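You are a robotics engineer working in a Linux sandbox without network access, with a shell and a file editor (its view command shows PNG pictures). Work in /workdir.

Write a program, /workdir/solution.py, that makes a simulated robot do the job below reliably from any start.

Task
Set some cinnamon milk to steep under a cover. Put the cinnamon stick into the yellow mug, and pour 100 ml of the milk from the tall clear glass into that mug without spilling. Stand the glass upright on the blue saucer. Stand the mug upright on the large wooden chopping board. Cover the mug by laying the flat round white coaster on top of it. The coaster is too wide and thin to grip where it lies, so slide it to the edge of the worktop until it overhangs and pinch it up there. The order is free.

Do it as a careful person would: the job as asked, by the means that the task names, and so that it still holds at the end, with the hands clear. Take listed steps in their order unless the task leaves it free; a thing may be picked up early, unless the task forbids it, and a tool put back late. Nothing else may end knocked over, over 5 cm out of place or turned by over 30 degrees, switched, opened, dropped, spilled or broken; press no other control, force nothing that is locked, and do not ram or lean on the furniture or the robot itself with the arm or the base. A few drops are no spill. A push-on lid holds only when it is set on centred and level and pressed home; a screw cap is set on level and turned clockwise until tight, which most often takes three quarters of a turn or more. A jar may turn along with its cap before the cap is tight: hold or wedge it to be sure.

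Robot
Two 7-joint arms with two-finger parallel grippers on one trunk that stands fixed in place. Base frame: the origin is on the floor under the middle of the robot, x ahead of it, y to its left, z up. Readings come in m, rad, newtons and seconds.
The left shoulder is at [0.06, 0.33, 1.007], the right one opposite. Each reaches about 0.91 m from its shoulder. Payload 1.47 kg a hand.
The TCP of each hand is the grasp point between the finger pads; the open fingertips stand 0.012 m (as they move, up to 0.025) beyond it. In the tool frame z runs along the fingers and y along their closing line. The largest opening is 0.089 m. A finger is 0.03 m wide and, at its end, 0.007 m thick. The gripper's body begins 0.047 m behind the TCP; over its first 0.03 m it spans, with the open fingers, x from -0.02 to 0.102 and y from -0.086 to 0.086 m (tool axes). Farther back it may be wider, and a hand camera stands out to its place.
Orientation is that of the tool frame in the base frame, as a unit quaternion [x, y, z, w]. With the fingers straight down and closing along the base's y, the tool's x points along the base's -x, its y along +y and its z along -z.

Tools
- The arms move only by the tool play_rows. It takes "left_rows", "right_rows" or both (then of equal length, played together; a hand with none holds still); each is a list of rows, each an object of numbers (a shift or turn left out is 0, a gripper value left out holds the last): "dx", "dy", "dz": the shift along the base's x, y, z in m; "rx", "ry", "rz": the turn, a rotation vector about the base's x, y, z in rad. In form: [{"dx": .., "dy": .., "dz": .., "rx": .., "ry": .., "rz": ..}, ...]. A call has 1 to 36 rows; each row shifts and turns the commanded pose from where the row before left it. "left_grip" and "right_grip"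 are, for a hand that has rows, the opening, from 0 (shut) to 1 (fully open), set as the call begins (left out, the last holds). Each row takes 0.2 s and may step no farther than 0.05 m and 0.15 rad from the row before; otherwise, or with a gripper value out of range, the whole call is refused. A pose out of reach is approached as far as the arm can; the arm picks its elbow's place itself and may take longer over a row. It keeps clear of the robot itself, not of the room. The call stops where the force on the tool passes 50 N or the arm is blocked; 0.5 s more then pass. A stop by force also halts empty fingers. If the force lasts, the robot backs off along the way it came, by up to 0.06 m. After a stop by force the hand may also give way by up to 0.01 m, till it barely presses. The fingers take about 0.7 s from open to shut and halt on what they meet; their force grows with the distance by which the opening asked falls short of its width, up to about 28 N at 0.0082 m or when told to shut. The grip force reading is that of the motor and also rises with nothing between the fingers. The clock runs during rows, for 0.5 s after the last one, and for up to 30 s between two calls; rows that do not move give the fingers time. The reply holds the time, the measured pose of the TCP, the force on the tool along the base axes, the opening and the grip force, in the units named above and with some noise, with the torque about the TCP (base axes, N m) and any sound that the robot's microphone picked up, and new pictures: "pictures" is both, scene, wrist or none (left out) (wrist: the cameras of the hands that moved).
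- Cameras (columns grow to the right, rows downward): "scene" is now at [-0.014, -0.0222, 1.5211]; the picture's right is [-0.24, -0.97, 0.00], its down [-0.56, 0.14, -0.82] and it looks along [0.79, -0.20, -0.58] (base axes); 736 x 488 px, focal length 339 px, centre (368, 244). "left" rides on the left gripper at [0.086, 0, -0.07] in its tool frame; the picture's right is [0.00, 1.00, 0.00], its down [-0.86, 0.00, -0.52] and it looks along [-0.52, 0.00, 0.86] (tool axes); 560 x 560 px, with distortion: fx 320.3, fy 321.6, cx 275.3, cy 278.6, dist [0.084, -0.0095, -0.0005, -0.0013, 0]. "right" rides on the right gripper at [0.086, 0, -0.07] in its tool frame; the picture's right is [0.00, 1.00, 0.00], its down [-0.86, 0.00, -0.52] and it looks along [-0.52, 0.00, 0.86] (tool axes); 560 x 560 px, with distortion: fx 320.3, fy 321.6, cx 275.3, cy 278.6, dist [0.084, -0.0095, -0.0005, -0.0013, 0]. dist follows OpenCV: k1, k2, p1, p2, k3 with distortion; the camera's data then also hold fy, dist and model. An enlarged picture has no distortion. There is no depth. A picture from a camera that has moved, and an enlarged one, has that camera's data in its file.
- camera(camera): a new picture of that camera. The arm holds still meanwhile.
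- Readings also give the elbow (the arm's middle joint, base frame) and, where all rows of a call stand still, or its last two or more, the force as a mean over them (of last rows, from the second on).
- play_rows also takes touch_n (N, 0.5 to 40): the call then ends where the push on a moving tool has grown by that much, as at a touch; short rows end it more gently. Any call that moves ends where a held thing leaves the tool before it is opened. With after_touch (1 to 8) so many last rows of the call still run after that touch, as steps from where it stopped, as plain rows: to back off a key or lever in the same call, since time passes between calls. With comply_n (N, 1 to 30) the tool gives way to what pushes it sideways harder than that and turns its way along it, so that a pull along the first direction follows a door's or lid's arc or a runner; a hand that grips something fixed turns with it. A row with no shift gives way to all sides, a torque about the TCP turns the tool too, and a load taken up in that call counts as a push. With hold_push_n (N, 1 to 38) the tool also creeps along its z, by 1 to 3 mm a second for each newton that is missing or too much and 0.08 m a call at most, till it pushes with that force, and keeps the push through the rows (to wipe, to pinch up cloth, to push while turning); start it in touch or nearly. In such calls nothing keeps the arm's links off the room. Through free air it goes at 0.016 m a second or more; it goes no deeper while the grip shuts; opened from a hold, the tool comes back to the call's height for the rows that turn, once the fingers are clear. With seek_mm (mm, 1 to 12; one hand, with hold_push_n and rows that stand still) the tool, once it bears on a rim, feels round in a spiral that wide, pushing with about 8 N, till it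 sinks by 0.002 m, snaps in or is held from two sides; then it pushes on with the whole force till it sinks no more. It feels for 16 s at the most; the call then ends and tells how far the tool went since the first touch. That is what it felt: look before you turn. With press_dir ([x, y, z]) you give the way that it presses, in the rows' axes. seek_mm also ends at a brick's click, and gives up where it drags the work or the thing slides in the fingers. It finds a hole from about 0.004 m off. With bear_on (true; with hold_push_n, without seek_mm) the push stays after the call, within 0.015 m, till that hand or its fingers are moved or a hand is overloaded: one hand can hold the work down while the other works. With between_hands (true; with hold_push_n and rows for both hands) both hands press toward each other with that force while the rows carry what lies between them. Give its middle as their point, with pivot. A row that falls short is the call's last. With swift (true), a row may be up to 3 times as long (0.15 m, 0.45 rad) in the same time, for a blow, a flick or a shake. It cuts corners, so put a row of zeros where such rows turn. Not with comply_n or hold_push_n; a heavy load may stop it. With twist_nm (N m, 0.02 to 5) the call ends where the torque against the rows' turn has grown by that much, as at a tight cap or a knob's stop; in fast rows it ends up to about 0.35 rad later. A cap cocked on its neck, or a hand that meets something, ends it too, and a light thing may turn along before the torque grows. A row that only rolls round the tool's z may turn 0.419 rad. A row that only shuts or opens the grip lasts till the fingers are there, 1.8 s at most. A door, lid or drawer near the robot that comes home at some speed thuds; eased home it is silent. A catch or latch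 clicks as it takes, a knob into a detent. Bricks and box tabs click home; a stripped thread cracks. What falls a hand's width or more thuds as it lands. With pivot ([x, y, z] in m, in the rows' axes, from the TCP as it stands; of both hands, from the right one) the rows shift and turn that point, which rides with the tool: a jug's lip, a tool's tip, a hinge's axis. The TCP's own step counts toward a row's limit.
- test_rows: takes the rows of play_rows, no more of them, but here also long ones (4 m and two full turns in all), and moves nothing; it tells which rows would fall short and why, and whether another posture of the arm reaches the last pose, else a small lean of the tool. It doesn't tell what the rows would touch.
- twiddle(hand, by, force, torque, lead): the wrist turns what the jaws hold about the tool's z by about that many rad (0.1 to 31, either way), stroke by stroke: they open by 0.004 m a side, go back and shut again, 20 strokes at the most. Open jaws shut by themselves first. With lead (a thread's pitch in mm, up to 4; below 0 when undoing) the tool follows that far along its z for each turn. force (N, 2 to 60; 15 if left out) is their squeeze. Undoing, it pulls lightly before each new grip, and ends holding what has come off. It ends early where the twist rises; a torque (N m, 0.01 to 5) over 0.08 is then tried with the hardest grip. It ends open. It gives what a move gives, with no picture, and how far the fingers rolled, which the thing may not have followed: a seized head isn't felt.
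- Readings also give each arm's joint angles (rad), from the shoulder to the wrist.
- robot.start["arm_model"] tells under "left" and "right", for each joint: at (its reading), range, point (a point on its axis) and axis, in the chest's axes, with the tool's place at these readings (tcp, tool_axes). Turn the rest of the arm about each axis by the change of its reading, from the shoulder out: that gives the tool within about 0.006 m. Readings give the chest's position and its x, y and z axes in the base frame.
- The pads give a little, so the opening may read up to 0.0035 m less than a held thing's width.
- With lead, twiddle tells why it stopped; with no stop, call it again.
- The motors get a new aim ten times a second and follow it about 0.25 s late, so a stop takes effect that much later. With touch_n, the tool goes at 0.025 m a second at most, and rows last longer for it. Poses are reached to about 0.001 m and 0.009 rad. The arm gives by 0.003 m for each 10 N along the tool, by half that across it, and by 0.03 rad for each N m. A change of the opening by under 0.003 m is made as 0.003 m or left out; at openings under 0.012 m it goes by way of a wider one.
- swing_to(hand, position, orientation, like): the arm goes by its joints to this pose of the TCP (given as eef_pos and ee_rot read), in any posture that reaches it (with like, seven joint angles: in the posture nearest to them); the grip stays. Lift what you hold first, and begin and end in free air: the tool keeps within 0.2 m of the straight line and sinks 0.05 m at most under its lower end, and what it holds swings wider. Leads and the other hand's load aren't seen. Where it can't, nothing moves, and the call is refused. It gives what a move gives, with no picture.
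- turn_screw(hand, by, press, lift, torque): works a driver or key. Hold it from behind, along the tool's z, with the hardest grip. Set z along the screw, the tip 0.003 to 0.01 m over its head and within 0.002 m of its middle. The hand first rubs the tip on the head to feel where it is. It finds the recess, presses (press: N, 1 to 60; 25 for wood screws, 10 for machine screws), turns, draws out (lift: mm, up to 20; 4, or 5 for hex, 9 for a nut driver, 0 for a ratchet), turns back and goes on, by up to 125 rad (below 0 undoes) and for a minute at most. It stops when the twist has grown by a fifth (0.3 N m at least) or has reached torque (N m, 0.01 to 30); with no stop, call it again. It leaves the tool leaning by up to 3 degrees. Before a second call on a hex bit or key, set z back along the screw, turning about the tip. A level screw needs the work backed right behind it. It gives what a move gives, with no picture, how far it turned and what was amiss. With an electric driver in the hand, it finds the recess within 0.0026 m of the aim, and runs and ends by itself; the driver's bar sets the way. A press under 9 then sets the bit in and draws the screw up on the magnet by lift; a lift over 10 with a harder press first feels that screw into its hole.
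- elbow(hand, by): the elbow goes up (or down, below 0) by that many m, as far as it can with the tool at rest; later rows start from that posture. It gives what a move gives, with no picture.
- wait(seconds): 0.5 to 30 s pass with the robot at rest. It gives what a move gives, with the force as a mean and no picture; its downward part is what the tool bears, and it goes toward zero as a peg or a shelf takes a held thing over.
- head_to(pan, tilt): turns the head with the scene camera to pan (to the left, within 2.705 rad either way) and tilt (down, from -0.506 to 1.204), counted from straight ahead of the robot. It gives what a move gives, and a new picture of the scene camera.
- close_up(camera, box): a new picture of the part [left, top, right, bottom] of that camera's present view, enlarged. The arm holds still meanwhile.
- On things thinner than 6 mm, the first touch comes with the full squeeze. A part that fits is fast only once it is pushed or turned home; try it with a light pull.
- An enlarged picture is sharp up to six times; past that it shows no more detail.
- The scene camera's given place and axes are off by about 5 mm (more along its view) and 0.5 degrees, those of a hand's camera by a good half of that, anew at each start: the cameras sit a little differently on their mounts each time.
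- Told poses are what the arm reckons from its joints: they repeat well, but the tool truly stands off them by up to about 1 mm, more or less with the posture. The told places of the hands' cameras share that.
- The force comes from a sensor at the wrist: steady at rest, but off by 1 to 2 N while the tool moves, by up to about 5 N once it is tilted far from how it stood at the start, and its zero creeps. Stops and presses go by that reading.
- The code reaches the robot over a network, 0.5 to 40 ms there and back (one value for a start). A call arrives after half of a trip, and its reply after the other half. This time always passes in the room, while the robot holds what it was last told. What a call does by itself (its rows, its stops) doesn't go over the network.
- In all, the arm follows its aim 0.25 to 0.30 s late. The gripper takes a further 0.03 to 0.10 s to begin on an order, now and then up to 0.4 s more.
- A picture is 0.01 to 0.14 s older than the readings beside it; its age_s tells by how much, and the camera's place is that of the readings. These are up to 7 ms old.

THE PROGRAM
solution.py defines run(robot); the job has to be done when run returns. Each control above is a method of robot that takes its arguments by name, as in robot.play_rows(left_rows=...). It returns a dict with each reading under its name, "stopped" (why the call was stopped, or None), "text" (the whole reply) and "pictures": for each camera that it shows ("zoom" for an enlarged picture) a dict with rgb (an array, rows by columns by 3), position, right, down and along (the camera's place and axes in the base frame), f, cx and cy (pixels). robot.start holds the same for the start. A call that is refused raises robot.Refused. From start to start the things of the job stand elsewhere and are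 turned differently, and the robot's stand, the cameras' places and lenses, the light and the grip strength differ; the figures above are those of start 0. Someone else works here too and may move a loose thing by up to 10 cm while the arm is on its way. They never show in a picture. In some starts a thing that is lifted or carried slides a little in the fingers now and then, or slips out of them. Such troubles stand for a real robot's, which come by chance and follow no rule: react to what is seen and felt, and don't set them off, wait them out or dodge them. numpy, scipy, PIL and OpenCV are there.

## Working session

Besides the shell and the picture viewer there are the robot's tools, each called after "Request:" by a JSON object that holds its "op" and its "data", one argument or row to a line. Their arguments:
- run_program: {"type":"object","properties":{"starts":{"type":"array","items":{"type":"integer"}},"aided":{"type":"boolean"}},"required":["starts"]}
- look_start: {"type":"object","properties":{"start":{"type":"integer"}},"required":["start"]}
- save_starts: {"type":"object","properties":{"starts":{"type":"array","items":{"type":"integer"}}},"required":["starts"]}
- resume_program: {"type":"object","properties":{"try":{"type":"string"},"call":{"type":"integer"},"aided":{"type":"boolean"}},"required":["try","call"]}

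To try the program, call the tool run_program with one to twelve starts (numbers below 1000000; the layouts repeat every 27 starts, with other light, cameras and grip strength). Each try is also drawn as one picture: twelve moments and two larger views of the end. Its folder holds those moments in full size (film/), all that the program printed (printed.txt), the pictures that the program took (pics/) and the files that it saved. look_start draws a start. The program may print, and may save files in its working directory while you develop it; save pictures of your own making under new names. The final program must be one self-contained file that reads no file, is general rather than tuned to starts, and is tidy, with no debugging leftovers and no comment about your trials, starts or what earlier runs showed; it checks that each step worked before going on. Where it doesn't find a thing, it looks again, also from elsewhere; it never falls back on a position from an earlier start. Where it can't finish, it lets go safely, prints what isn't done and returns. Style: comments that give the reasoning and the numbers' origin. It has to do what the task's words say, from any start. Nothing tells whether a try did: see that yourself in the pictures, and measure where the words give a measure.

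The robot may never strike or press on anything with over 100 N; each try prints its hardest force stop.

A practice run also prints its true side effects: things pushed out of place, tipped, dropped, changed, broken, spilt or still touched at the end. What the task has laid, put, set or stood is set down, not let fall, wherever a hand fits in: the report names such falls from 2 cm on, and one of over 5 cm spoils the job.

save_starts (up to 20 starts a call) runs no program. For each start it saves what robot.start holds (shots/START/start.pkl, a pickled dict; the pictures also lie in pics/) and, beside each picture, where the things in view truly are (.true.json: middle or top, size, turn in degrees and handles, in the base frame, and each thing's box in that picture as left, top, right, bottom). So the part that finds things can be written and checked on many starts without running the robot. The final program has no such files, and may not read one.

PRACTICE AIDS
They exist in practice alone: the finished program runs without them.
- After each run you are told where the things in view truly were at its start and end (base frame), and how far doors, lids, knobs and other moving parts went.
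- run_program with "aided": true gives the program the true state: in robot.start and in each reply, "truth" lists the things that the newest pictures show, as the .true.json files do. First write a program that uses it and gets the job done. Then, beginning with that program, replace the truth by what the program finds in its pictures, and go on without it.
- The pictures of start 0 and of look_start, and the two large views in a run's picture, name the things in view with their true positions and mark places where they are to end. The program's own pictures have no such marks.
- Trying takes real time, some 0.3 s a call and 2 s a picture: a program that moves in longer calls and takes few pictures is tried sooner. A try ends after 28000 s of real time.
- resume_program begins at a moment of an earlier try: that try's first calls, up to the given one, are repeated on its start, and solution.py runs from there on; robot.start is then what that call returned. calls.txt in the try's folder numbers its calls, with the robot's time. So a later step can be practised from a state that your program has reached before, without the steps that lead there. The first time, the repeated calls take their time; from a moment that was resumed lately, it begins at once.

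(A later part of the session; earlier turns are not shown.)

```bash
cd /workdir; cat src/e1_view.py src/e2_find.py
```

```text
# ---------------------------------------------------------------------------------------------
# Pictures
# ---------------------------------------------------------------------------------------------

class View:
    """A picture with its camera's place and lens; the shift corrects the place, in camera axes."""

    def __init__(self, picture, shift=(0.0, 0.0, 0.0)):
        self.rgb = picture["rgb"].astype(np.float32)
        self.axes = np.array([picture["right"], picture["down"], picture["along"]], float)
        self.position = np.array(picture["position"], float) + shift @ self.axes
        self.focal = np.array([picture["f"], picture.get("fy", picture["f"])], float)
        self.centre = np.array([picture["cx"], picture["cy"]], float)
        self.distortion = picture.get("dist", (0.0,) * 5)
        self.clear = np.pad(np.ones(np.subtract(self.rgb.shape[:2], 6), np.float32), 3)
        self.error = 0.006, 0.01        # of the camera's place and axes, as told for the head's

    def project(self, points):
        """Pixel places of points; those beside or behind the camera land outside the picture."""
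        local = (points - self.position) @ self.axes.T
        x, y = np.moveaxis(np.clip(local[..., :2] / np.maximum(local[..., 2:], 1e-6), -1.7, 1.7), -1, 0)
        k1, k2, p1, p2, k3 = self.distortion
        r = x * x + y * y
        gain = 1 + r * (k1 + r * (k2 + r * k3))
        return self.centre + self.focal * np.stack([x * gain + 2 * p1 * x * y + p2 * (r + 2 * x * x),
                                                    y * gain + 2 * p2 * x * y + p1 * (r + 2 * y * y)], -1)

    def sample(self, image, pixels):
        """Values of an image at a one- or two-dimensional array of pixel places."""
        # The camera's data count from the picture's corner, OpenCV from the first pixel's middle.
        places = (pixels - 0.5).astype(np.float32).reshape(-1, pixels.shape[-2], 2)
        values = cv2.remap(image, places, None, cv2.INTER_LINEAR, borderMode=cv2.BORDER_REPLICATE)
        return values.reshape(pixels.shape[:-1] + image.shape[2:])

    def shows(self, pixels):
        return self.sample(self.clear, pixels) > 0.5

    def silhouette(self, points):
        """The pixels that a convex body with these points would cover."""
        hull = cv2.convexHull(np.round(self.project(points)).astype(np.int32))
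        return cv2.fillConvexPoly(np.zeros_like(self.clear), hull, 1.0)

    def hide(self, balls):
        """Leave out of account whatever is seen behind these spheres."""
        for ball in balls:
            way = ball[:3] - self.position
            if way @ self.axes[2] > ball[3]:
                across = np.linalg.svd(way[None])[2][[1, 2, 0]]
                self.clear *= 1 - self.silhouette(ball[:3] + circle(ball[3], 0.0, 12) @ across)


class Patch:
    """A level grid of points, onto which pictures are laid as if seen from straight above."""

    def __init__(self, middle, yaw, half_sizes, cell):
        self.middle, self.yaw, self.cell = at_height(middle, 0.0), yaw, cell
        along, across = (np.arange(-int(half / cell), int(half / cell) + 1) * cell for half in half_sizes)
        self.points = (self.middle + along[:, None, None] * heading(yaw)
                       + across[None, :, None] * heading(yaw + np.pi / 2))

    def seen_in(self, view, z):
        """The picture on this grid at a height, and which cells the picture covers."""
        pixels = view.project(self.points + UP * z)
        # Where a cell spans several pixels, they are averaged first.
        span = self.cell * view.focal[0] / np.linalg.norm(self.middle + UP * z - view.position)
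        return view.sample(blurred(view.rgb, max(0.5, 0.4 * span)), pixels), view.shows(pixels)


def blurred(image, sigma):
    return cv2.GaussianBlur(image, (0, 0), sigma)


def ramp(values, low, high):
    return np.clip((values - low) / (high - low), 0, 1)


# Colours are compared as logarithms of ratios, which the light's strength does not change.
# The 12 added to each keeps the grain of dark parts from counting as colour.

def lightness(rgb):
    return np.log(rgb.mean(-1) + 12)


def yellowness(rgb):
    """Up to 0.1 for the worktop, about 0.2 for the board, and 0.3 to 1.5 for the mug."""
    return np.maximum(np.log((np.minimum(rgb[..., 0], rgb[..., 1]) + 12) / (rgb[..., 2] + 12)), 0)


def warmth(rgb):
    """Up to 0.18 for the worktop, 0.15 more for the board, about 1 for the stick, -1 for the saucer."""
    return np.log((rgb[..., 0] + 12) / (rgb[..., 2] + 12))


def is_light(rgb):
    """Half as bright as the worktop or more; the worktop is the brightest tenth of any picture."""
    grey = rgb.mean(-1)
    return grey > 0.5 * max(np.percentile(grey, 90), 150)


def is_brown(rgb):
    """Red over green over blue, unlike the mug (red equals green) and crimson (blue over green)."""
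    return (np.log((rgb[..., 0] + 12) / (rgb[..., 1] + 12)) > 0.25) & (yellowness(rgb) > 0.2)


def edges(channel, covered, faintest):
    """Slopes down and across an image, scaled so that any edge well above the grain has length one."""
    slopes = np.stack(np.gradient(blurred(channel, 0.8)), -1) * covered[..., None]
    squares = (slopes ** 2).sum(-1)
    grain = max(faintest, 2 * np.sqrt(np.median(squares[covered]))) if covered.any() else faintest
    return (slopes / np.sqrt(squares + grain ** 2)[..., None]).astype(np.float32)


# ---------------------------------------------------------------------------------------------
# Finding things that stand or lie on the worktop
# ---------------------------------------------------------------------------------------------

def correlate(image, kernel):
    return cv2.filter2D(image.astype(np.float32), -1, kernel.astype(np.float32),
                        borderType=cv2.BORDER_CONSTANT)


def polar_grid(radius, cell):
    steps = np.arange(-int(radius / cell) - 4, int(radius / cell) + 5) * cell
    return np.hypot(steps[:, None], steps), np.arctan2(steps, steps[:, None])


def ring_match(slopes, covered, radius, cell, rising=False, arc=None):
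    """For each cell, how well edges run round it at a radius: 1 is perfect, 0 is chance.

    With "rising" the channel has to grow outward there; otherwise any step or line counts.
    "arc" limits the match to the half that faces that direction.
    """
    distance, angle = polar_grid(radius, cell)
    weight = np.exp(-0.5 * ((distance - radius) / max(cell, 0.001)) ** 2)
    if arc is not None:
        weight *= np.cos(angle - arc) > 0
    weight /= weight.sum()
    a, b = slopes[..., 0], slopes[..., 1]
    if not rising:
        a, b, angle = a * a - b * b, 2 * a * b, 2 * angle
    match = correlate(a, weight * np.cos(angle)) + correlate(b, weight * np.sin(angle))
    # A ring that is partly out of view is judged by the rest, if that is most of it.
    return match / np.maximum(correlate(covered, weight), 0.6)


def band_mean(image, covered, inner, outer, cell):
    """For each cell, the image's mean between two radii round it."""
    distance, _ = polar_grid(outer, cell)
    band = (distance >= inner) & (distance <= outer)
    band = band / band.sum()
    return correlate(image * covered, band) / np.maximum(correlate(covered, band), 0.4)


def saucer_match(view, patch, z):
    rgb, covered = patch.seen_in(view, z + SAUCER_HEIGHT - 0.001)
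    rim = ring_match(edges(warmth(rgb), covered, 0.06), covered, SAUCER_RADIUS, patch.cell, rising=True)
    return rim * ramp(band_mean(warmth(rgb) < -0.35, covered, 0.04, 0.06, patch.cell), 0.15, 0.4)


def saucer_glimpse(view, patch, z):
    """For when the hand hides its rim: the disc that takes in all that is blue and nothing white."""
    rgb, covered = patch.seen_in(view, z + SAUCER_HEIGHT - 0.004)
    blue = covered & (warmth(rgb) < -0.3)
    # White that is seen through the glass may be the milk's gleam on its wall.
    plain = view.sample(view.clear, view.project(patch.points + UP * (z + SAUCER_HEIGHT - 0.004))) > 0.9
    white = plain & is_light(rgb) & (warmth(rgb) > -0.1)
    disc = polar_grid(SAUCER_RADIUS, patch.cell)[0] < SAUCER_RADIUS
    return correlate(1.0 * blue - white, disc) / max(blue.sum(), 0.1 * disc.sum())


def yellow_ring(rgb, covered, radius, cell):
    """For each cell, how much more yellow it is just outside a radius than within."""
    return (band_mean(yellowness(rgb), covered, radius, radius + 0.004, cell)
            - band_mean(yellowness(rgb), covered, 0, radius - 0.005, cell))


def mug_match(view, patch, z):
    """The mug is white inside, so its rim is a yellow ring whichever way one looks at it."""
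    rgb, covered = patch.seen_in(view, z + MUG_HEIGHT)
    inner = ring_match(edges(yellowness(rgb), covered, 0.03), covered, MUG_INNER, patch.cell, rising=True)
    return inner * ramp(yellow_ring(rgb, covered, MUG_INNER, patch.cell), 0.04, 0.16)


def coaster_match(view, patch, z):
    """White on white, the coaster shows only by the thin shade beyond the edge of its top."""
    rgb, covered = patch.seen_in(view, z + COASTER_HEIGHT)
    slopes = edges(-lightness(rgb), covered, 0.003)
    edge, within = (0.7 * ring_match(slopes, covered, radius, patch.cell)
                    + 0.3 * ring_match(slopes, covered, radius, patch.cell, rising=True)
                    for radius in (COASTER_RADIUS, COASTER_RADIUS - 0.008))
    pale = (np.abs(warmth(rgb)) < 0.3) & is_light(rgb)
    return (edge - np.maximum(within, 0)) * ramp(band_mean(pale, covered, 0, 0.06, patch.cell), 0.45, 0.7)


def glass_match(view, patch, z):
    """The clear glass shows by the colourless ring of its rim and by the near half of its foot."""
    rgb, covered = patch.seen_in(view, z + GLASS_HEIGHT)
    rim = ring_match(edges(lightness(rgb), covered, 0.004), covered, GLASS_BORE[1], patch.cell)
    rim *= ramp(yellow_ring(rgb, covered, GLASS_BORE[1], patch.cell), 0.35, 0.15)
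    rgb, covered = patch.seen_in(view, z + 0.001)
    foot = ring_match(edges(lightness(rgb), covered, 0.004), covered, GLASS_BORE[0], patch.cell,
                      arc=bearing(view.position - patch.middle) - patch.yaw)
    return 0.7 * rim + 0.3 * foot


def peak(match, patch):
    """The place and value of a map's highest point, between the cells."""
    row, column = np.unravel_index(np.argmax(match), match.shape)
    around = np.s_[max(row - 2, 0):row + 3, max(column - 2, 0):column + 3]
    weight = np.maximum(match[around] - 0.8 * match[row, column], 0) + 1e-9
    return np.average(patch.points[around], axis=(0, 1), weights=weight), float(match[row, column])


# Each finder returns the best candidate as (place, yaw, score). "handicap" is taken off the score
# in each cell: much where the thing cannot be, a little away from where it was last seen.

def find_round(match, view, patch, z, handicap, _):
    place, score = peak(match(view, patch, z) - handicap, patch)
    return place, 0.0, score


def find_mug(view, patch, z, handicap, known_yaw):
    """The handle is where its line shows yellow outside the body, or else hidden by the body."""
    place, score = peak(mug_match(view, patch, z) - handicap, patch)
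    foot, yaws = at_height(place, z), np.arange(-180, 180, 2) * DEG
    yellow = blurred(np.minimum(view.rgb[..., 0], view.rgb[..., 1]) - view.rgb[..., 2], 0.7)
    full = np.median(view.sample(yellow, view.project(foot + circle(MUG_INNER + 0.002, MUG_HEIGHT, 40))))
    body = view.silhouette(foot + np.vstack([circle(MUG_RADIUS + 0.002, MUG_HEIGHT, 20),
                                             circle(MUG_RADIUS - 0.002, 0.0, 20)]))
    pixels = view.project(foot + np.array([[heading(yaw) * reach + UP * height
                                            for reach, height in HANDLE_LINE] for yaw in yaws]))
    votes = (ramp(view.sample(yellow, pixels), 0.55 * full, 0.95 * full + 1) - 0.4) * view.shows(pixels)
    votes = (votes * (1 - view.sample(body, pixels))).sum(1)
    if known_yaw is not None:
        votes += 0.3 * np.exp(5 * (np.cos(yaws - known_yaw) - 1))
    votes = sum(np.roll(votes, step) for step in range(-3, 4))
    return place, float(yaws[np.argmax(votes)]), score


def find_stick(view, patch, z, handicap, _):
    """A brown streak of the right size on light ground, darker than the board's grain."""
    rgb, covered = patch.seen_in(view, z + STICK_HEIGHT * 0.6)
    count, labels, boxes, _ = cv2.connectedComponentsWithStats((is_brown(rgb) & covered).astype(np.uint8))
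    light, level, best = is_light(rgb), lightness(rgb), (patch.middle, 0.0, 0.0)
    for label in range(1, count):
        if 0.4 < boxes[label, cv2.CC_STAT_AREA] * patch.cell ** 2 / (STICK_LENGTH * STICK_WIDTH) < 2.2:
            blob = labels == label
            points = patch.points[blob]
            axes = np.linalg.svd(points - points.mean(0), full_matrices=False)[2]
            low, high = (points @ axes.T).min(0), (points @ axes.T).max(0)
            fringe = (cv2.dilate(blob.astype(np.uint8), np.ones((13, 13))) > 0) & ~blob
            score = (ramp(abs(high[0] - low[0] - STICK_LENGTH), 0.018, 0.006) * ramp(high[1] - low[1], 0.03, 0.02)
                     * ramp(level[fringe].mean() - level[blob].mean(), 0.2, 0.4)
                     * light[fringe].mean() - handicap[blob].mean())
            if score > best[2]:
                best = (low + high) / 2 @ axes, bearing(axes[0]), float(score)
    return best


def find_board(view, patch, z, handicap, known_yaw):
    """The rectangle that takes in all the light wood and none of the white top, even if part is hidden."""
    rgb, covered = patch.seen_in(view, z + BOARD_HEIGHT * 0.7)
    warm = warmth(rgb)
    light = covered & is_light(rgb) & (warm > -0.15)
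    if light.sum() < 50:
        return patch.middle, 0.0, 0.0
    # The least warm of the light cells tell the worktop's tint under this light and camera.
    excess = warm - min(np.percentile(warm[light], 20), 0.18)
    kinds = (2 * ramp(excess, 0.05, 0.12) - 1) * light * (excess < 0.5)
    distance, angle = polar_grid(np.hypot(*BOARD_SIZE) / 2, patch.cell)
    # Three tenths of the board have to be in view for a full score.
    enough = max(np.maximum(kinds, 0).sum(), 0.3 * np.prod(BOARD_SIZE) / patch.cell ** 2)

    def best_at(yaw):
        spans = distance * np.abs([np.cos(angle + patch.yaw - yaw), np.sin(angle + patch.yaw - yaw)])
        inside = np.prod([ramp(size / 2 - span, -patch.cell / 2, patch.cell / 2)
                          for size, span in zip(BOARD_SIZE, spans)], axis=0)
        place, score = peak(correlate(kinds, inside) / enough - handicap, patch)
        turned = 0.0 if known_yaw is None else abs(np.sin(yaw - known_yaw))
        return place, yaw, score - 0.3 * turned

    best = max(map(best_at, (known_yaw or 0.0) + np.arange(-90, 90, 10) * DEG), key=lambda found: found[2])
    return max(map(best_at, best[1] + np.arange(-6, 7) * DEG), key=lambda found: found[2])


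# For each thing: its finder, the cell to work in, its height, and the least score that is believed,
# halfway between its own and that of other things. A change of less than "slack" is not believed.
Finder = namedtuple("Finder", "find cell height least slack", defaults=(0.0,))
FINDERS = {"board": Finder(find_board, 0.005, BOARD_HEIGHT, 0.5),
           "saucer": Finder(partial(find_round, saucer_match), 0.0015, SAUCER_HEIGHT, 0.35),
           "mug": Finder(find_mug, 0.0012, MUG_HEIGHT, 0.4),
           "glass": Finder(partial(find_round, glass_match), 0.0012, GLASS_HEIGHT, 0.5),
           "coaster": Finder(partial(find_round, coaster_match), 0.0012, COASTER_HEIGHT, 0.33),
           "stick": Finder(find_stick, 0.0012, STICK_HEIGHT, 0.5)}

# Finders for looking past a held thing. The mug hides the board's corners; the glass bends the
# mug's outline by up to 0.013, and hides all but a sliver of the saucer.
PAST_HELD = {("mug", "board"): FINDERS["board"]._replace(slack=0.04),
             ("glass", "mug"): FINDERS["mug"]._replace(slack=0.016),
             ("glass", "saucer"): Finder(partial(find_round, saucer_glimpse), 0.002, SAUCER_HEIGHT, 0.5, 0.02)}


def corners_in(view, board):
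    """How many of the board's corners are in view; it takes three to place it."""
    corners = np.array([(x, y, 0) for x in (-0.5, 0.5) for y in (-0.5, 0.5)]) * (*BOARD_SIZE, 0)
    return view.shows(view.project(board.foot + corners @ turn(UP * board.yaw).T)).sum()


def stick_shows_in(view, mug):
    """Whether a square centimetre of brown is seen through the mug's mouth."""
    patch = Patch(mug, 0.0, (MUG_INNER, MUG_INNER), 0.001)
    rgb, covered = patch.seen_in(view, mug[2] + MUG_HEIGHT)
    within = flat(patch.points - mug) < MUG_INNER - 0.003
    return (is_brown(rgb) & covered & within).sum() * patch.cell ** 2 > 0.0001


def worktop_middle(views, patch):
    """The place along the edge round which the most of the white top shows over the dark cupboards."""
    votes = 0
    for view in views:
        rgb, covered = patch.seen_in(view, TOP - TOP_THICKNESS)
        before, _, behind = (part.mean(0) for part in np.array_split(lightness(rgb), 3))
        votes += np.where(behind - before > 0.6, 1, -1) * covered.all(0)
    sums = np.convolve(votes, np.ones(int(TOP_WIDTH / patch.cell)), "same")
    return float(patch.points[0, sums == sums.max()].mean(0) @ heading(patch.yaw + np.pi / 2))


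def front_edge(view, z, patch, facings):
    """The longest straight line with light behind it and dark before it: (facing, distance, length)."""
    rgb, covered = patch.seen_in(view, z)
    slopes = edges(lightness(rgb), covered, 0.15)
    strong = (slopes ** 2).sum(-1) > 0.1
    slopes, points = slopes[strong] @ turn(UP * patch.yaw)[:2, :2].T, patch.points[strong]
    best = (0.0, 0.0, 0.0)
    for facing in facings:
        votes = np.maximum(slopes @ heading(facing)[:2], 0) ** 6
        distances = points @ heading(facing)
        sums, bins = np.histogram(distances, np.arange(0.2, 0.9, patch.cell), weights=votes)
        sums = np.convolve(sums, (0.25, 0.5, 0.25), "same")
        near = np.abs(distances - bins[np.argmax(sums)] - patch.cell / 2) < 2.5 * patch.cell
        if sums.max() * patch.cell > best[2]:
            best = facing, float(np.average(distances[near], weights=votes[near])), sums.max() * patch.cell
    return best
```

```bash
cd /workdir; cat src/e3_fit.py src/e4_eyes.py
```

```text
# ---------------------------------------------------------------------------------------------
# Fitting outlines to the fingers and to what they hold; these views are in the tool's frame
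# ---------------------------------------------------------------------------------------------

def search_grid(score, start, reaches, rounds, count=7):
    """The parameters that score highest, by ever finer grids; score also gets the grid's pitch."""
    best, reaches = np.array(start, float), np.array(reaches, float)
    unit = np.stack(np.meshgrid(*[np.linspace(-1, 1, count if reach else 1) for reach in reaches]), -1)
    for _ in range(rounds):
        trials = best + unit.reshape(-1, len(best)) * reaches
        values = score(trials, 2 * reaches[0] / (count - 1))
        best, reaches = trials[np.argmax(values)], reaches * 3 / (count - 1)
    return best, float(values.max())


def rightward(pixels):
    """Unit vectors to the right of lines in a picture; zero where a line has shrunk to a point."""
    way = np.gradient(pixels, axis=-2)
    return way[..., ::-1] * (-1, 1) / (np.linalg.norm(way, axis=-1, keepdims=True) + 1e-9)


def camera_shift(view):
    """How far a hand's camera is off its told place, from the outline of its open fingers.

    The view is in the tool's frame. Returns the shift and how well the outline fits, up to 1.
    """
    # The corners of one finger as the camera sees them: along its back, over the tip, down the pad.
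    corners = np.array([(0.015, 0.0062, -0.002), (0.015, 0.0062, 0.012), (0.015, 0.0010, 0.012),
                        (0.012, 0.0, 0.012), (-0.013, 0.0, 0.012), (-0.015, 0.0, 0.010),
                        (-0.015, 0.0, -0.020)]) + (0, OPEN / 2, 0)
    shares = np.linspace(0.15, 0.85, 8)[:, None]
    lines = np.array([corners[i] + shares * (corners[i + 1] - corners[i]) for i in (0, 1, 3, 5)])
    lines = np.concatenate([lines, lines[:, ::-1] * (1, -1, 1)])
    outward = rightward(view.project(lines)).reshape(-1, 2)
    grey = view.rgb.mean(-1)
    # Anything well lighter than the black fingers counts alike as background.
    light = ramp(grey, *(np.percentile(grey, 90) * np.array([0.2, 0.5])))

    def score(shifts, pitch):
        pixels = view.project(lines.reshape(-1, 3) - (shifts @ view.axes)[:, None])
        blur = max(1.0, 0.5 * pitch * view.focal[0] / 0.11)
        smooth = cv2.GaussianBlur(light, (0, 0), blur)
        return (view.sample(smooth, pixels + blur * outward) - view.sample(smooth, pixels - blur * outward)).mean(1)

    shift, value = search_grid(score, np.zeros(3), np.full(3, 0.012), 8)
    return shift, value / 0.6


def snap(view, channel, outline, start, step):
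    """The parameters that lay an outline on the nearest steps of a channel, and the share that fits.

    The channel rises by "step" or more toward the outline's right, as one walks along it.
    """
    channel, best = cv2.GaussianBlur(channel, (0, 0), 1.0), np.array(start, float)
    for reach in (12, 6, 3):
        pixels = view.project(outline(best))
        pixels, across = pixels.reshape(-1, 2), rightward(pixels).reshape(-1, 2)
        offsets = np.linspace(-reach, reach, 8 * reach + 1)
        probes = pixels[:, None] + offsets[:, None] * across[:, None]
        rises = view.sample(channel, probes + 1.5 * across[:, None]) - view.sample(channel, probes - 1.5 * across[:, None])
        targets = probes[np.arange(len(probes)), rises.argmax(1)]
        weights = ramp(rises.max(1), 0.3 * step, step) * view.shows(targets)

        def misses(trial):
            return ((view.project(outline(trial)).reshape(-1, 2) - targets) * across).sum(1)

        best = least_squares(lambda trial: weights * misses(trial), best, loss="cauchy", f_scale=reach / 3, x_scale="jac").x
    return best, float(np.mean(weights * (np.abs(misses(best)) < 1.5)))


def best_line(view, lines, labels):
    """Of closely spaced lines, the label of the one that an edge runs along, and the match, up to 1.

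    A line is made of arcs that all have to match; the array's shape is (lines, arcs, points, 3).
    """
    # Milk differs most from the worktop, the board and the mug in the blue channel.
    slopes = edges(np.log(view.rgb[..., 2] + 12), view.clear > 0, 0.005)
    pixels = view.project(lines)
    slopes = view.sample(slopes, pixels)
    across = (slopes[..., ::-1] * rightward(pixels)).sum(-1)
    # Slopes across a line speak for it, slopes along it against it.
    match = ((2 * across ** 2 - (slopes ** 2).sum(-1)) * view.shows(pixels)).mean(2)
    match = np.maximum(match, 0).prod(1) ** (1 / lines.shape[1])
    near = np.abs(np.arange(len(match)) - np.argmax(match)) < 20
    weight = np.maximum(match - 0.7 * match.max(), 0) * near
    return float(np.average(labels, weights=weight + 1e-12)), float(match.max())


def seat_in_fingers(view, name, grip):
    """A held vessel's grip as its rim shows it, and how much of the rim fits, up to 1.

    The view is in the tool's frame. Between flat pads a thing can only shift along them and turn
    about their closing line.
    """
    radius, height = (MUG_INNER, MUG_HEIGHT) if name == "mug" else (GLASS_LIP, GLASS_HEIGHT)
    centre = grip.foot + grip.frame[:, 2] * height
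    ring = circle(1.0, 0.0, 80) @ grip.frame.T

    def rim(trials, size=radius):
        return size * ring @ np.swapaxes(turn(trials[..., 3:] * (0, 1, 0)), -1, -2) + centre + trials[..., None, :3]

    # The mug's rim is a yellow line; the glass's mirrors the dark gripper. Neither is 25 px wide.
    if name == "mug":
        channel = np.minimum(np.minimum(view.rgb[..., 0], view.rgb[..., 1]) - view.rgb[..., 2], 70)
    else:
        channel = -view.rgb.mean(-1)
    line = ramp(cv2.morphologyEx(cv2.GaussianBlur(channel, (0, 0), 1.0), cv2.MORPH_TOPHAT, np.ones((25, 25))), 10, 60)

    def score(trials, pitch):
        pixels = view.project(rim(trials, radius + 0.001))
        blur = max(3.0, 0.4 * pitch * view.focal[0] / 0.09)
        return (view.sample(cv2.GaussianBlur(line, (0, 0), blur), pixels) * view.shows(pixels)).mean(1)

    starts = [np.zeros(4)] + [search_grid(score, np.zeros(4), (reach, 0, reach, twist), 4, count)[0]
                              for reach, twist, count in ((0.008, 0.08, 11), (0.045, 0, 25), (0.045, 0.45, 11))]
    # A ring looks the same when it is tipped over past the line of sight, so tilt counts against a fit.
    best, share = max((snap(view, channel, rim, start, 20) for start in starts),
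                      key=lambda fit: fit[1] - abs(fit[0][3]))
    tilt = best[3]
    if name == "glass":
        # The rim's facets leave the tilt unsure by 3 degrees; the near edge of the foot settles it.
        tilts = tilt + np.arange(-6, 6, 0.1) * DEG
        sole = circle(GLASS_SOLE, -height, 80)[24:57] @ grip.frame.T
        soles = sole @ np.swapaxes(turn(np.outer(tilts, (0, 1, 0))), 1, 2) + centre + best[:3]
        found, match = best_line(view, soles[:, None], tilts)
        tilt, unsure = (found, 1.5 * DEG) if match > 0.45 else (tilt, 3.5 * DEG)
        tilt *= abs(tilt) > unsure
    frame = turn((0, tilt, 0)) @ grip.frame
    return grip._replace(foot=centre + best[:3] - frame[:, 2] * height, frame=frame), share


def bore(z):
    return np.interp(z, (GLASS_FLOOR, GLASS_HEIGHT), GLASS_BORE)


def volume_under(level, tilt):
    """The glass's content up to a level surface that crosses its axis at a height, summed in slices."""
    z = np.linspace(GLASS_FLOOR, GLASS_HEIGHT, 400)
    cut = np.clip((z - level) / (bore(z) * max(np.tan(tilt), 0.02)), -1, 1)
    return 1e6 * (GLASS_HEIGHT - GLASS_FLOOR) * np.mean(bore(z) ** 2 * (np.arccos(cut) - cut * np.sqrt(1 - cut ** 2)))


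def level_of(volume):
    levels = np.linspace(GLASS_FLOOR, GLASS_HEIGHT, 27)
    return float(np.interp(volume, [volume_under(level, 0.0) for level in levels], levels))


def volume_kept(tilt):
    """What stays in the tipped glass, level with its lip."""
    return volume_under(GLASS_HEIGHT - GLASS_BORE[1] * np.tan(tilt), tilt)


def tilt_that_keeps(volume):
    """Milk stops running while it still stands a little over the lip; the gauge gives by how much."""
    tilts = np.linspace(MOST_TILT, 0.0, 177)
    level = np.interp(volume, [volume_kept(tilt) for tilt in tilts], tilts)
    return float(min(level + np.interp(volume, (30, 80), (0.5, 1.1)) * DEG, MOST_TILT))


def milk_in_glass(view, foot):
    """The volume in a standing glass, and how well its rim and the milk's edge show, up to 1."""
    # The rim gives the glass's place as this very picture has it, whatever the camera's error.
    rim = circle(GLASS_BORE[1] - 0.0005, GLASS_HEIGHT, 80)
    foot, share = snap(view, -view.rgb.mean(-1), lambda trial: trial + rim, foot, 20)
    # The surface's far and near thirds; its sides run along the wall's outline at any level.
    angles = bearing(foot - view.position) + np.array([[0.0], [np.pi]]) + np.linspace(-60, 60, 50) * DEG
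    arcs = np.stack([np.cos(angles), np.sin(angles), 0 * angles], -1)
    levels = np.arange(GLASS_FLOOR, GLASS_HEIGHT - 0.015, 0.0002)
    z = levels[:, None, None, None]
    level, match = best_line(view, foot + bore(z) * arcs + z * UP, levels)
    return volume_under(level, 0.0), min(share, match)
# ---------------------------------------------------------------------------------------------
# Looking
# ---------------------------------------------------------------------------------------------

# "doubt" is how far off the place that was seen may be.
Sighting = namedtuple("Sighting", "thing score doubt")


class Eyes:
    """Takes pictures and keeps the scene up to date with them."""

    def __init__(self, body):
        self.body, self.mounts, self.doubts = body, {}, {}
        self.shifts = {hand: (0.0, np.zeros(3)) for hand in HANDS}     # best fit so far, its shift
        pictures = body.readings["pictures"]
        for hand in HANDS:
            place, frame = body.pose(hand)
            self.mounts[hand] = {axis: pictures[hand][axis] @ frame for axis in ("right", "down", "along")}
            self.mounts[hand]["position"] = (pictures[hand]["position"] - place) @ frame
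        self.scene = self.find_worktop(pictures["scene"])

    def find_worktop(self, picture):
        """The head sees the worktop's white front face, so the outline is that face's lower edge."""
        for pan in (0.0, 0.7, -0.7, None):
            facing, edge, length = front_edge(View(picture), TOP - TOP_THICKNESS,
                                              Patch((0.5, 0.0), 0.0, (0.5, 0.9), 0.005),
                                              np.arange(-70, 71) * DEG)
            trace("edge", facing / DEG, edge, length)
            if length > 0.3:
                return Scene(facing, edge)
            if pan is not None:
                picture = self.body.call("head_to", pan=pan, tilt=0.8)["pictures"]["scene"]
        raise Trouble("the worktop's edge is not to be seen")

    # ----- taking pictures -----

    def calibrated(self, hand):
        return self.shifts[hand][0] > 0.5

    def hand_views(self, hand):
        """A new picture of a hand's camera, as views in the base's frame and in the tool's."""
        picture, width = self.body.picture(hand), self.body.width(hand)
        mounted = {**picture, **self.mounts[hand]}
        # The camera's told place strays from the tool's by 0.003, and it is the tool that has to
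        # meet the things, so the camera is placed by its mount on the tool.
        place, frame = self.body.pose(hand)
        picture = {**picture, **{key: frame @ vector for key, vector in self.mounts[hand].items()}}
        picture["position"] += place
        if width > OPEN - 0.002 and self.shifts[hand][0] < 0.7:
            shift, fit = camera_shift(View(mounted))
            trace("shift", hand, shift, fit)
            if fit > max(self.shifts[hand][0], 0.4):
                self.shifts[hand] = fit, shift
        view, near = View(picture, self.shifts[hand][1]), View(mounted, self.shifts[hand][1])
        # The gripper's white body, which begins 0.047 behind the TCP, fills the bottom of the picture.
        near.clear[int(near.project(np.array([0.03, 0.0, -0.045]))[1]):] = 0
        view.clear = near.clear.copy()
        for side in (-1, 1):
            view.clear *= 1 - near.silhouette(np.array(
                [(x, side * (width / 2 + out), fingertip(width) + z) for x in (-0.017, 0.017)
                 for out, z in ((0.0, 0.001), (0.008, 0.001), (0.0, -0.07), (0.035, -0.07))]))
        view.error = (0.001 if self.calibrated(hand) else 0.005), 0.006
        return view, near

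    def face(self, point):
        """Turn the head to a point of the worktop, and return its picture."""
        way = at_height(point, TOP) - HEAD
        tilt = min(np.arctan2(-way[2], flat(way)), 1.2)
        return self.body.call("head_to", pan=bearing(way), tilt=tilt)["pictures"]["scene"]

    def head_views(self, patch):
        """The head's picture toward a patch of the worktop, whole and enlarged."""
        whole = View(self.face(patch.middle))
        # In the whole picture the robot's white arms would pass for the worktop.
        for hand, arm in self.body.arms.items():
            place, _, points, axes = arm.forward(self.body.joints(hand)[None])
            centres, radii = arm_spheres(arm, points, axes)
            chain = np.vstack([points[0, :6], place])
            whole.hide(spheres(centres[0, 3:], radii[3:] + 0.01))
            whole.hide(spheres(np.linspace(chain[:-1], chain[1:], 5), 0.07))
        pixels = whole.project(patch.points[::5, ::5] + UP * (TOP + 0.04)).reshape(-1, 2)
        box = np.clip([pixels.min(0), pixels.max(0)], 0, whole.rgb.shape[1::-1]).astype(int)
        enlarged = self.body.call("close_up", camera="scene", box=box.ravel().tolist())["pictures"]["zoom"]
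        return whole, View(enlarged)

    # ----- reading them -----

    def handicap(self, view, name, patch, z):
        """What is taken off a thing's score in each cell of a patch, if it is to rest at a height."""
        scene = self.scene
        # Nothing rests with its middle before the edge, or could be reached 0.52 behind it.
        ruled_out = np.abs(patch.points @ scene.inward - scene.edge - 0.255) > 0.265
        ruled_out |= ~scene.within_ends(patch.points, -0.02) | (scene.ground(name, patch.points) != z)
        # The mouth of the mug or the glass passes for a wider ring that lies further down.
        for other in ("mug", "glass"):
            if name in ("coaster", "glass") and name != other and scene.knows(other) and z < TOP + 0.05:
                ray = scene.things[other].foot + UP * FINDERS[other].height - view.position
                ghost = view.position + ray * (z + FINDERS[name].height - view.position[2]) / ray[2]
                ruled_out |= flat(patch.points - ghost) < 0.02
        if name not in scene.things:
            return 1.0 * ruled_out
        return ruled_out + 0.08 * ramp(flat(patch.points - scene.things[name].foot), 0, 0.1)

    def sight(self, view, name, middle, half_sizes, finder=None):
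        """The best candidate for a thing on a patch of the worktop, or None if there is none to believe."""
        scene, finder = self.scene, finder or FINDERS[name]
        patch, known = Patch(middle, scene.facing, half_sizes, finder.cell), scene.things.get(name)
        (place, yaw, score), z = max(
            ((finder.find(view, patch, z, self.handicap(view, name, patch, z), known and known.yaw), z)
             for z in np.unique(scene.ground(name, patch.points))), key=lambda found: found[0][2])
        way = at_height(place, z + finder.height) - view.position
        distance = np.linalg.norm(way)
        doubt = (view.error[0] + view.error[1] * distance) * distance / max(-way[2], 1e-3)
        trace("  sight", name, score, doubt, place, z)
        if score < finder.least:
            return None
        unmoved = known and flat(place - known.foot) < finder.slack
        return Sighting(known if unmoved else Thing(at_height(place, z), yaw), score, doubt)

    def sight_near(self, view, name, finder=None):
        """Someone may have moved a thing by 0.10 since it was last seen."""
        reach = 0.11 + (0.25 if name == "board" else 0.08)
        return self.sight(view, name, self.scene.things[name].foot, (reach, reach), finder)

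    def adopt(self, name, sighting):
        """Take a sighting over, unless it only agrees with a much sharper one. Returns the change."""
        known, doubt = self.scene.things.get(name), self.doubts.get(name, 1.0)
        change = flat(sighting.thing.foot - known.foot) if known else 1.0
        self.scene.missing.discard(name)
        if sighting.doubt > 1.5 * doubt and change < 1.5 * (sighting.doubt + doubt):
            return 0.0
        self.scene.things[name], self.doubts[name] = sighting.thing, sighting.doubt
        return change

    def expect(self, name, thing):
        """Note where the robot itself has put a thing, until a look tells better."""
        self.scene.things[name], self.doubts[name] = thing, 0.01

    def take_in(self, view, names, anywhere=()):
        """Update the things that clearly show in a hand's view, and return their names.

        Those listed as "anywhere" are looked for all over the view, the others near their places.
        """
        scene, seen = self.scene, set()
        for name in names:
            if name in anywhere:
                aim = view.position + view.axes[2] * (TOP - view.position[2]) / view.axes[2, 2]
                sighting = self.sight(view, name, aim + scene.inward * (0.24 - scene.depth(aim)),
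                                      (0.45, 0.6) if name == "board" else (0.33, 0.4))
            elif view.shows(view.project(scene.things[name].foot[None] + UP * FINDERS[name].height)):
                sighting = self.sight_near(view, name)
            else:
                continue
            excess = sighting.score - FINDERS[name].least if sighting else 0.0
            if excess < 0.08 or sighting.doubt > 0.02 or name == "board" and corners_in(view, sighting.thing) < 3:
                continue
            # A thing that is partly hidden scores less, and its place may be off by 0.017.
            self.adopt(name, sighting._replace(doubt=sighting.doubt + 0.012 * ramp(excess, 0.4, 0.15)))
            seen.add(name)
        if "mug" in seen and stick_shows_in(view, scene.things["mug"].foot):
            scene.spice()
            seen.add("stick")
        if "coaster" in seen and scene.covered():
            seen |= {"mug"}
        return seen

    def refine_edge(self, view, near):
        """From over the worktop, its outline is the top's own edge, and sharper than the head saw it."""
        scene = self.scene
        if scene.depth(view.position) > 0.02:
            patch = Patch(near - scene.inward * scene.depth(near), scene.facing, (0.03, 0.22), 0.002)
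            _, edge, length = front_edge(view, TOP, patch, [scene.facing])
            trace("  edge", edge, length)
            if length > 0.06:
                scene.edge = edge

    # ----- what the job asks for -----

    def survey(self):
        """Look along the whole worktop with the head. Returns the names of the things that are seen."""
        scene, seen = self.scene, set()
        tiles = [scene.spot(along, 0.22) for along in (-0.6, -0.2, 0.2, 0.6)]
        views = [self.head_views(Patch(tile, scene.facing, (0.28, 0.29), 0.01)) for tile in tiles]
        scene.middle = worktop_middle([whole for whole, _ in views],
                                      Patch(scene.spot(0.0, 0.0), scene.facing, (0.045, 1.2), 0.01))
        trace("middle", scene.middle)
        for name in FINDERS:
            sightings = [self.sight(whole, name, scene.spot(scene.middle, 0.25), (0.3, TOP_WIDTH / 2))
                         if name == "board" else self.sight(enlarged, name, tile, (0.3, 0.3))
                         for tile, (whole, enlarged) in zip(tiles, views)]
            if any(sightings) and not (name == "stick" and scene.spiced):
                self.adopt(name, max(filter(None, sightings), key=lambda sighting: sighting.score))
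                seen.add(name)
        self.face(scene.spot(scene.middle, 0.2))
        return seen

    def look_round(self, hand, wanted=()):
        """Take in all that an empty hand's camera shows; the wanted things may be anywhere."""
        view, _ = self.hand_views(hand)
        return self.take_in(view, [name for name in FINDERS if name in wanted or name in self.scene.things], wanted)

    def hide_held(self, view, near, hand, name, grip):
        """Leave out what is behind the held mug or the milk, and trust less what is behind glass."""
        def behind(radius, heights):
            ring = circle(radius, 0.0, 16)
            hull = np.vstack([ring, ring + np.outer(np.broadcast_to(heights, 16), UP)])
            return near.silhouette(hull @ grip.frame.T + grip.foot)

        if name == "mug":
            view.clear *= 1 - behind(MUG_RADIUS, MUG_HEIGHT)
        elif name == "glass":
            # The milk stays level as the glass tips; 0.008 allows for 20 ml more than is reckoned.
            up = (self.body.pose(hand)[1] @ grip.frame)[2]
            levels = level_of(self.scene.milk) + 0.008 - circle(GLASS_BORE[0], 0.0, 16) @ up / up[2]
            view.clear *= 1 - behind(GLASS_BORE[1], np.clip(levels, 0.0, GLASS_HEIGHT))
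            view.clear *= 1 - 0.3 * behind(GLASS_RADIUS + 0.001, GLASS_HEIGHT)

    def look_at(self, hand, name, held=None):
        """Look for a thing near its place, with the head if the hand's camera does not show it.

        Returns by how much its place has changed, or None if neither camera shows it. "held" is
        the name of what the hand holds and the grip on it.
        """
        scene, finder = self.scene, PAST_HELD.get((held and held[0], name), FINDERS[name])
        view, near = self.hand_views(hand)
        if held:
            self.hide_held(view, near, hand, *held)
        sighting = self.sight_near(view, name, finder)
        if not sighting:
            foot, reach = scene.things[name].foot, 0.36 if name == "board" else 0.19
            sighting = self.sight_near(self.head_views(Patch(foot, 0.0, (reach, reach), 0.01))[1], name)
        change = sighting and self.adopt(name, sighting)
        if name == "coaster":
            self.refine_edge(view, scene.things[name].foot)
        if not held:
            self.take_in(view, [other for other in FINDERS if other != name and other in scene.things])
            if name == "mug" and stick_shows_in(view, scene.things["mug"].foot):
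                scene.spice()
        return change

    def gauge(self, hand):
        """Measure the milk in the glass that stands before a hand. Returns whether it showed."""
        scene = self.scene
        volume, match = milk_in_glass(self.hand_views(hand)[0], scene.things["glass"].foot)
        trace("gauge", volume, match)
        # The milk's edge matches by 0.55 or more, other lines in the glass by 0.45 at most.
        if match > 0.48:
            scene.filled, scene.milk = scene.filled or volume, volume
        return match > 0.48

    def seat(self, hand, name, grip):
        """How a held vessel sits in the fingers, or None if its rim does not show."""
        seated, share = seat_in_fingers(self.hand_views(hand)[1], name, grip)
        trace("  seat", name, share, (seated.foot - grip.foot) @ grip.frame, turn_between(grip.frame, seated.frame)[1] / DEG)
        return seated if share > 0.3 else None
```

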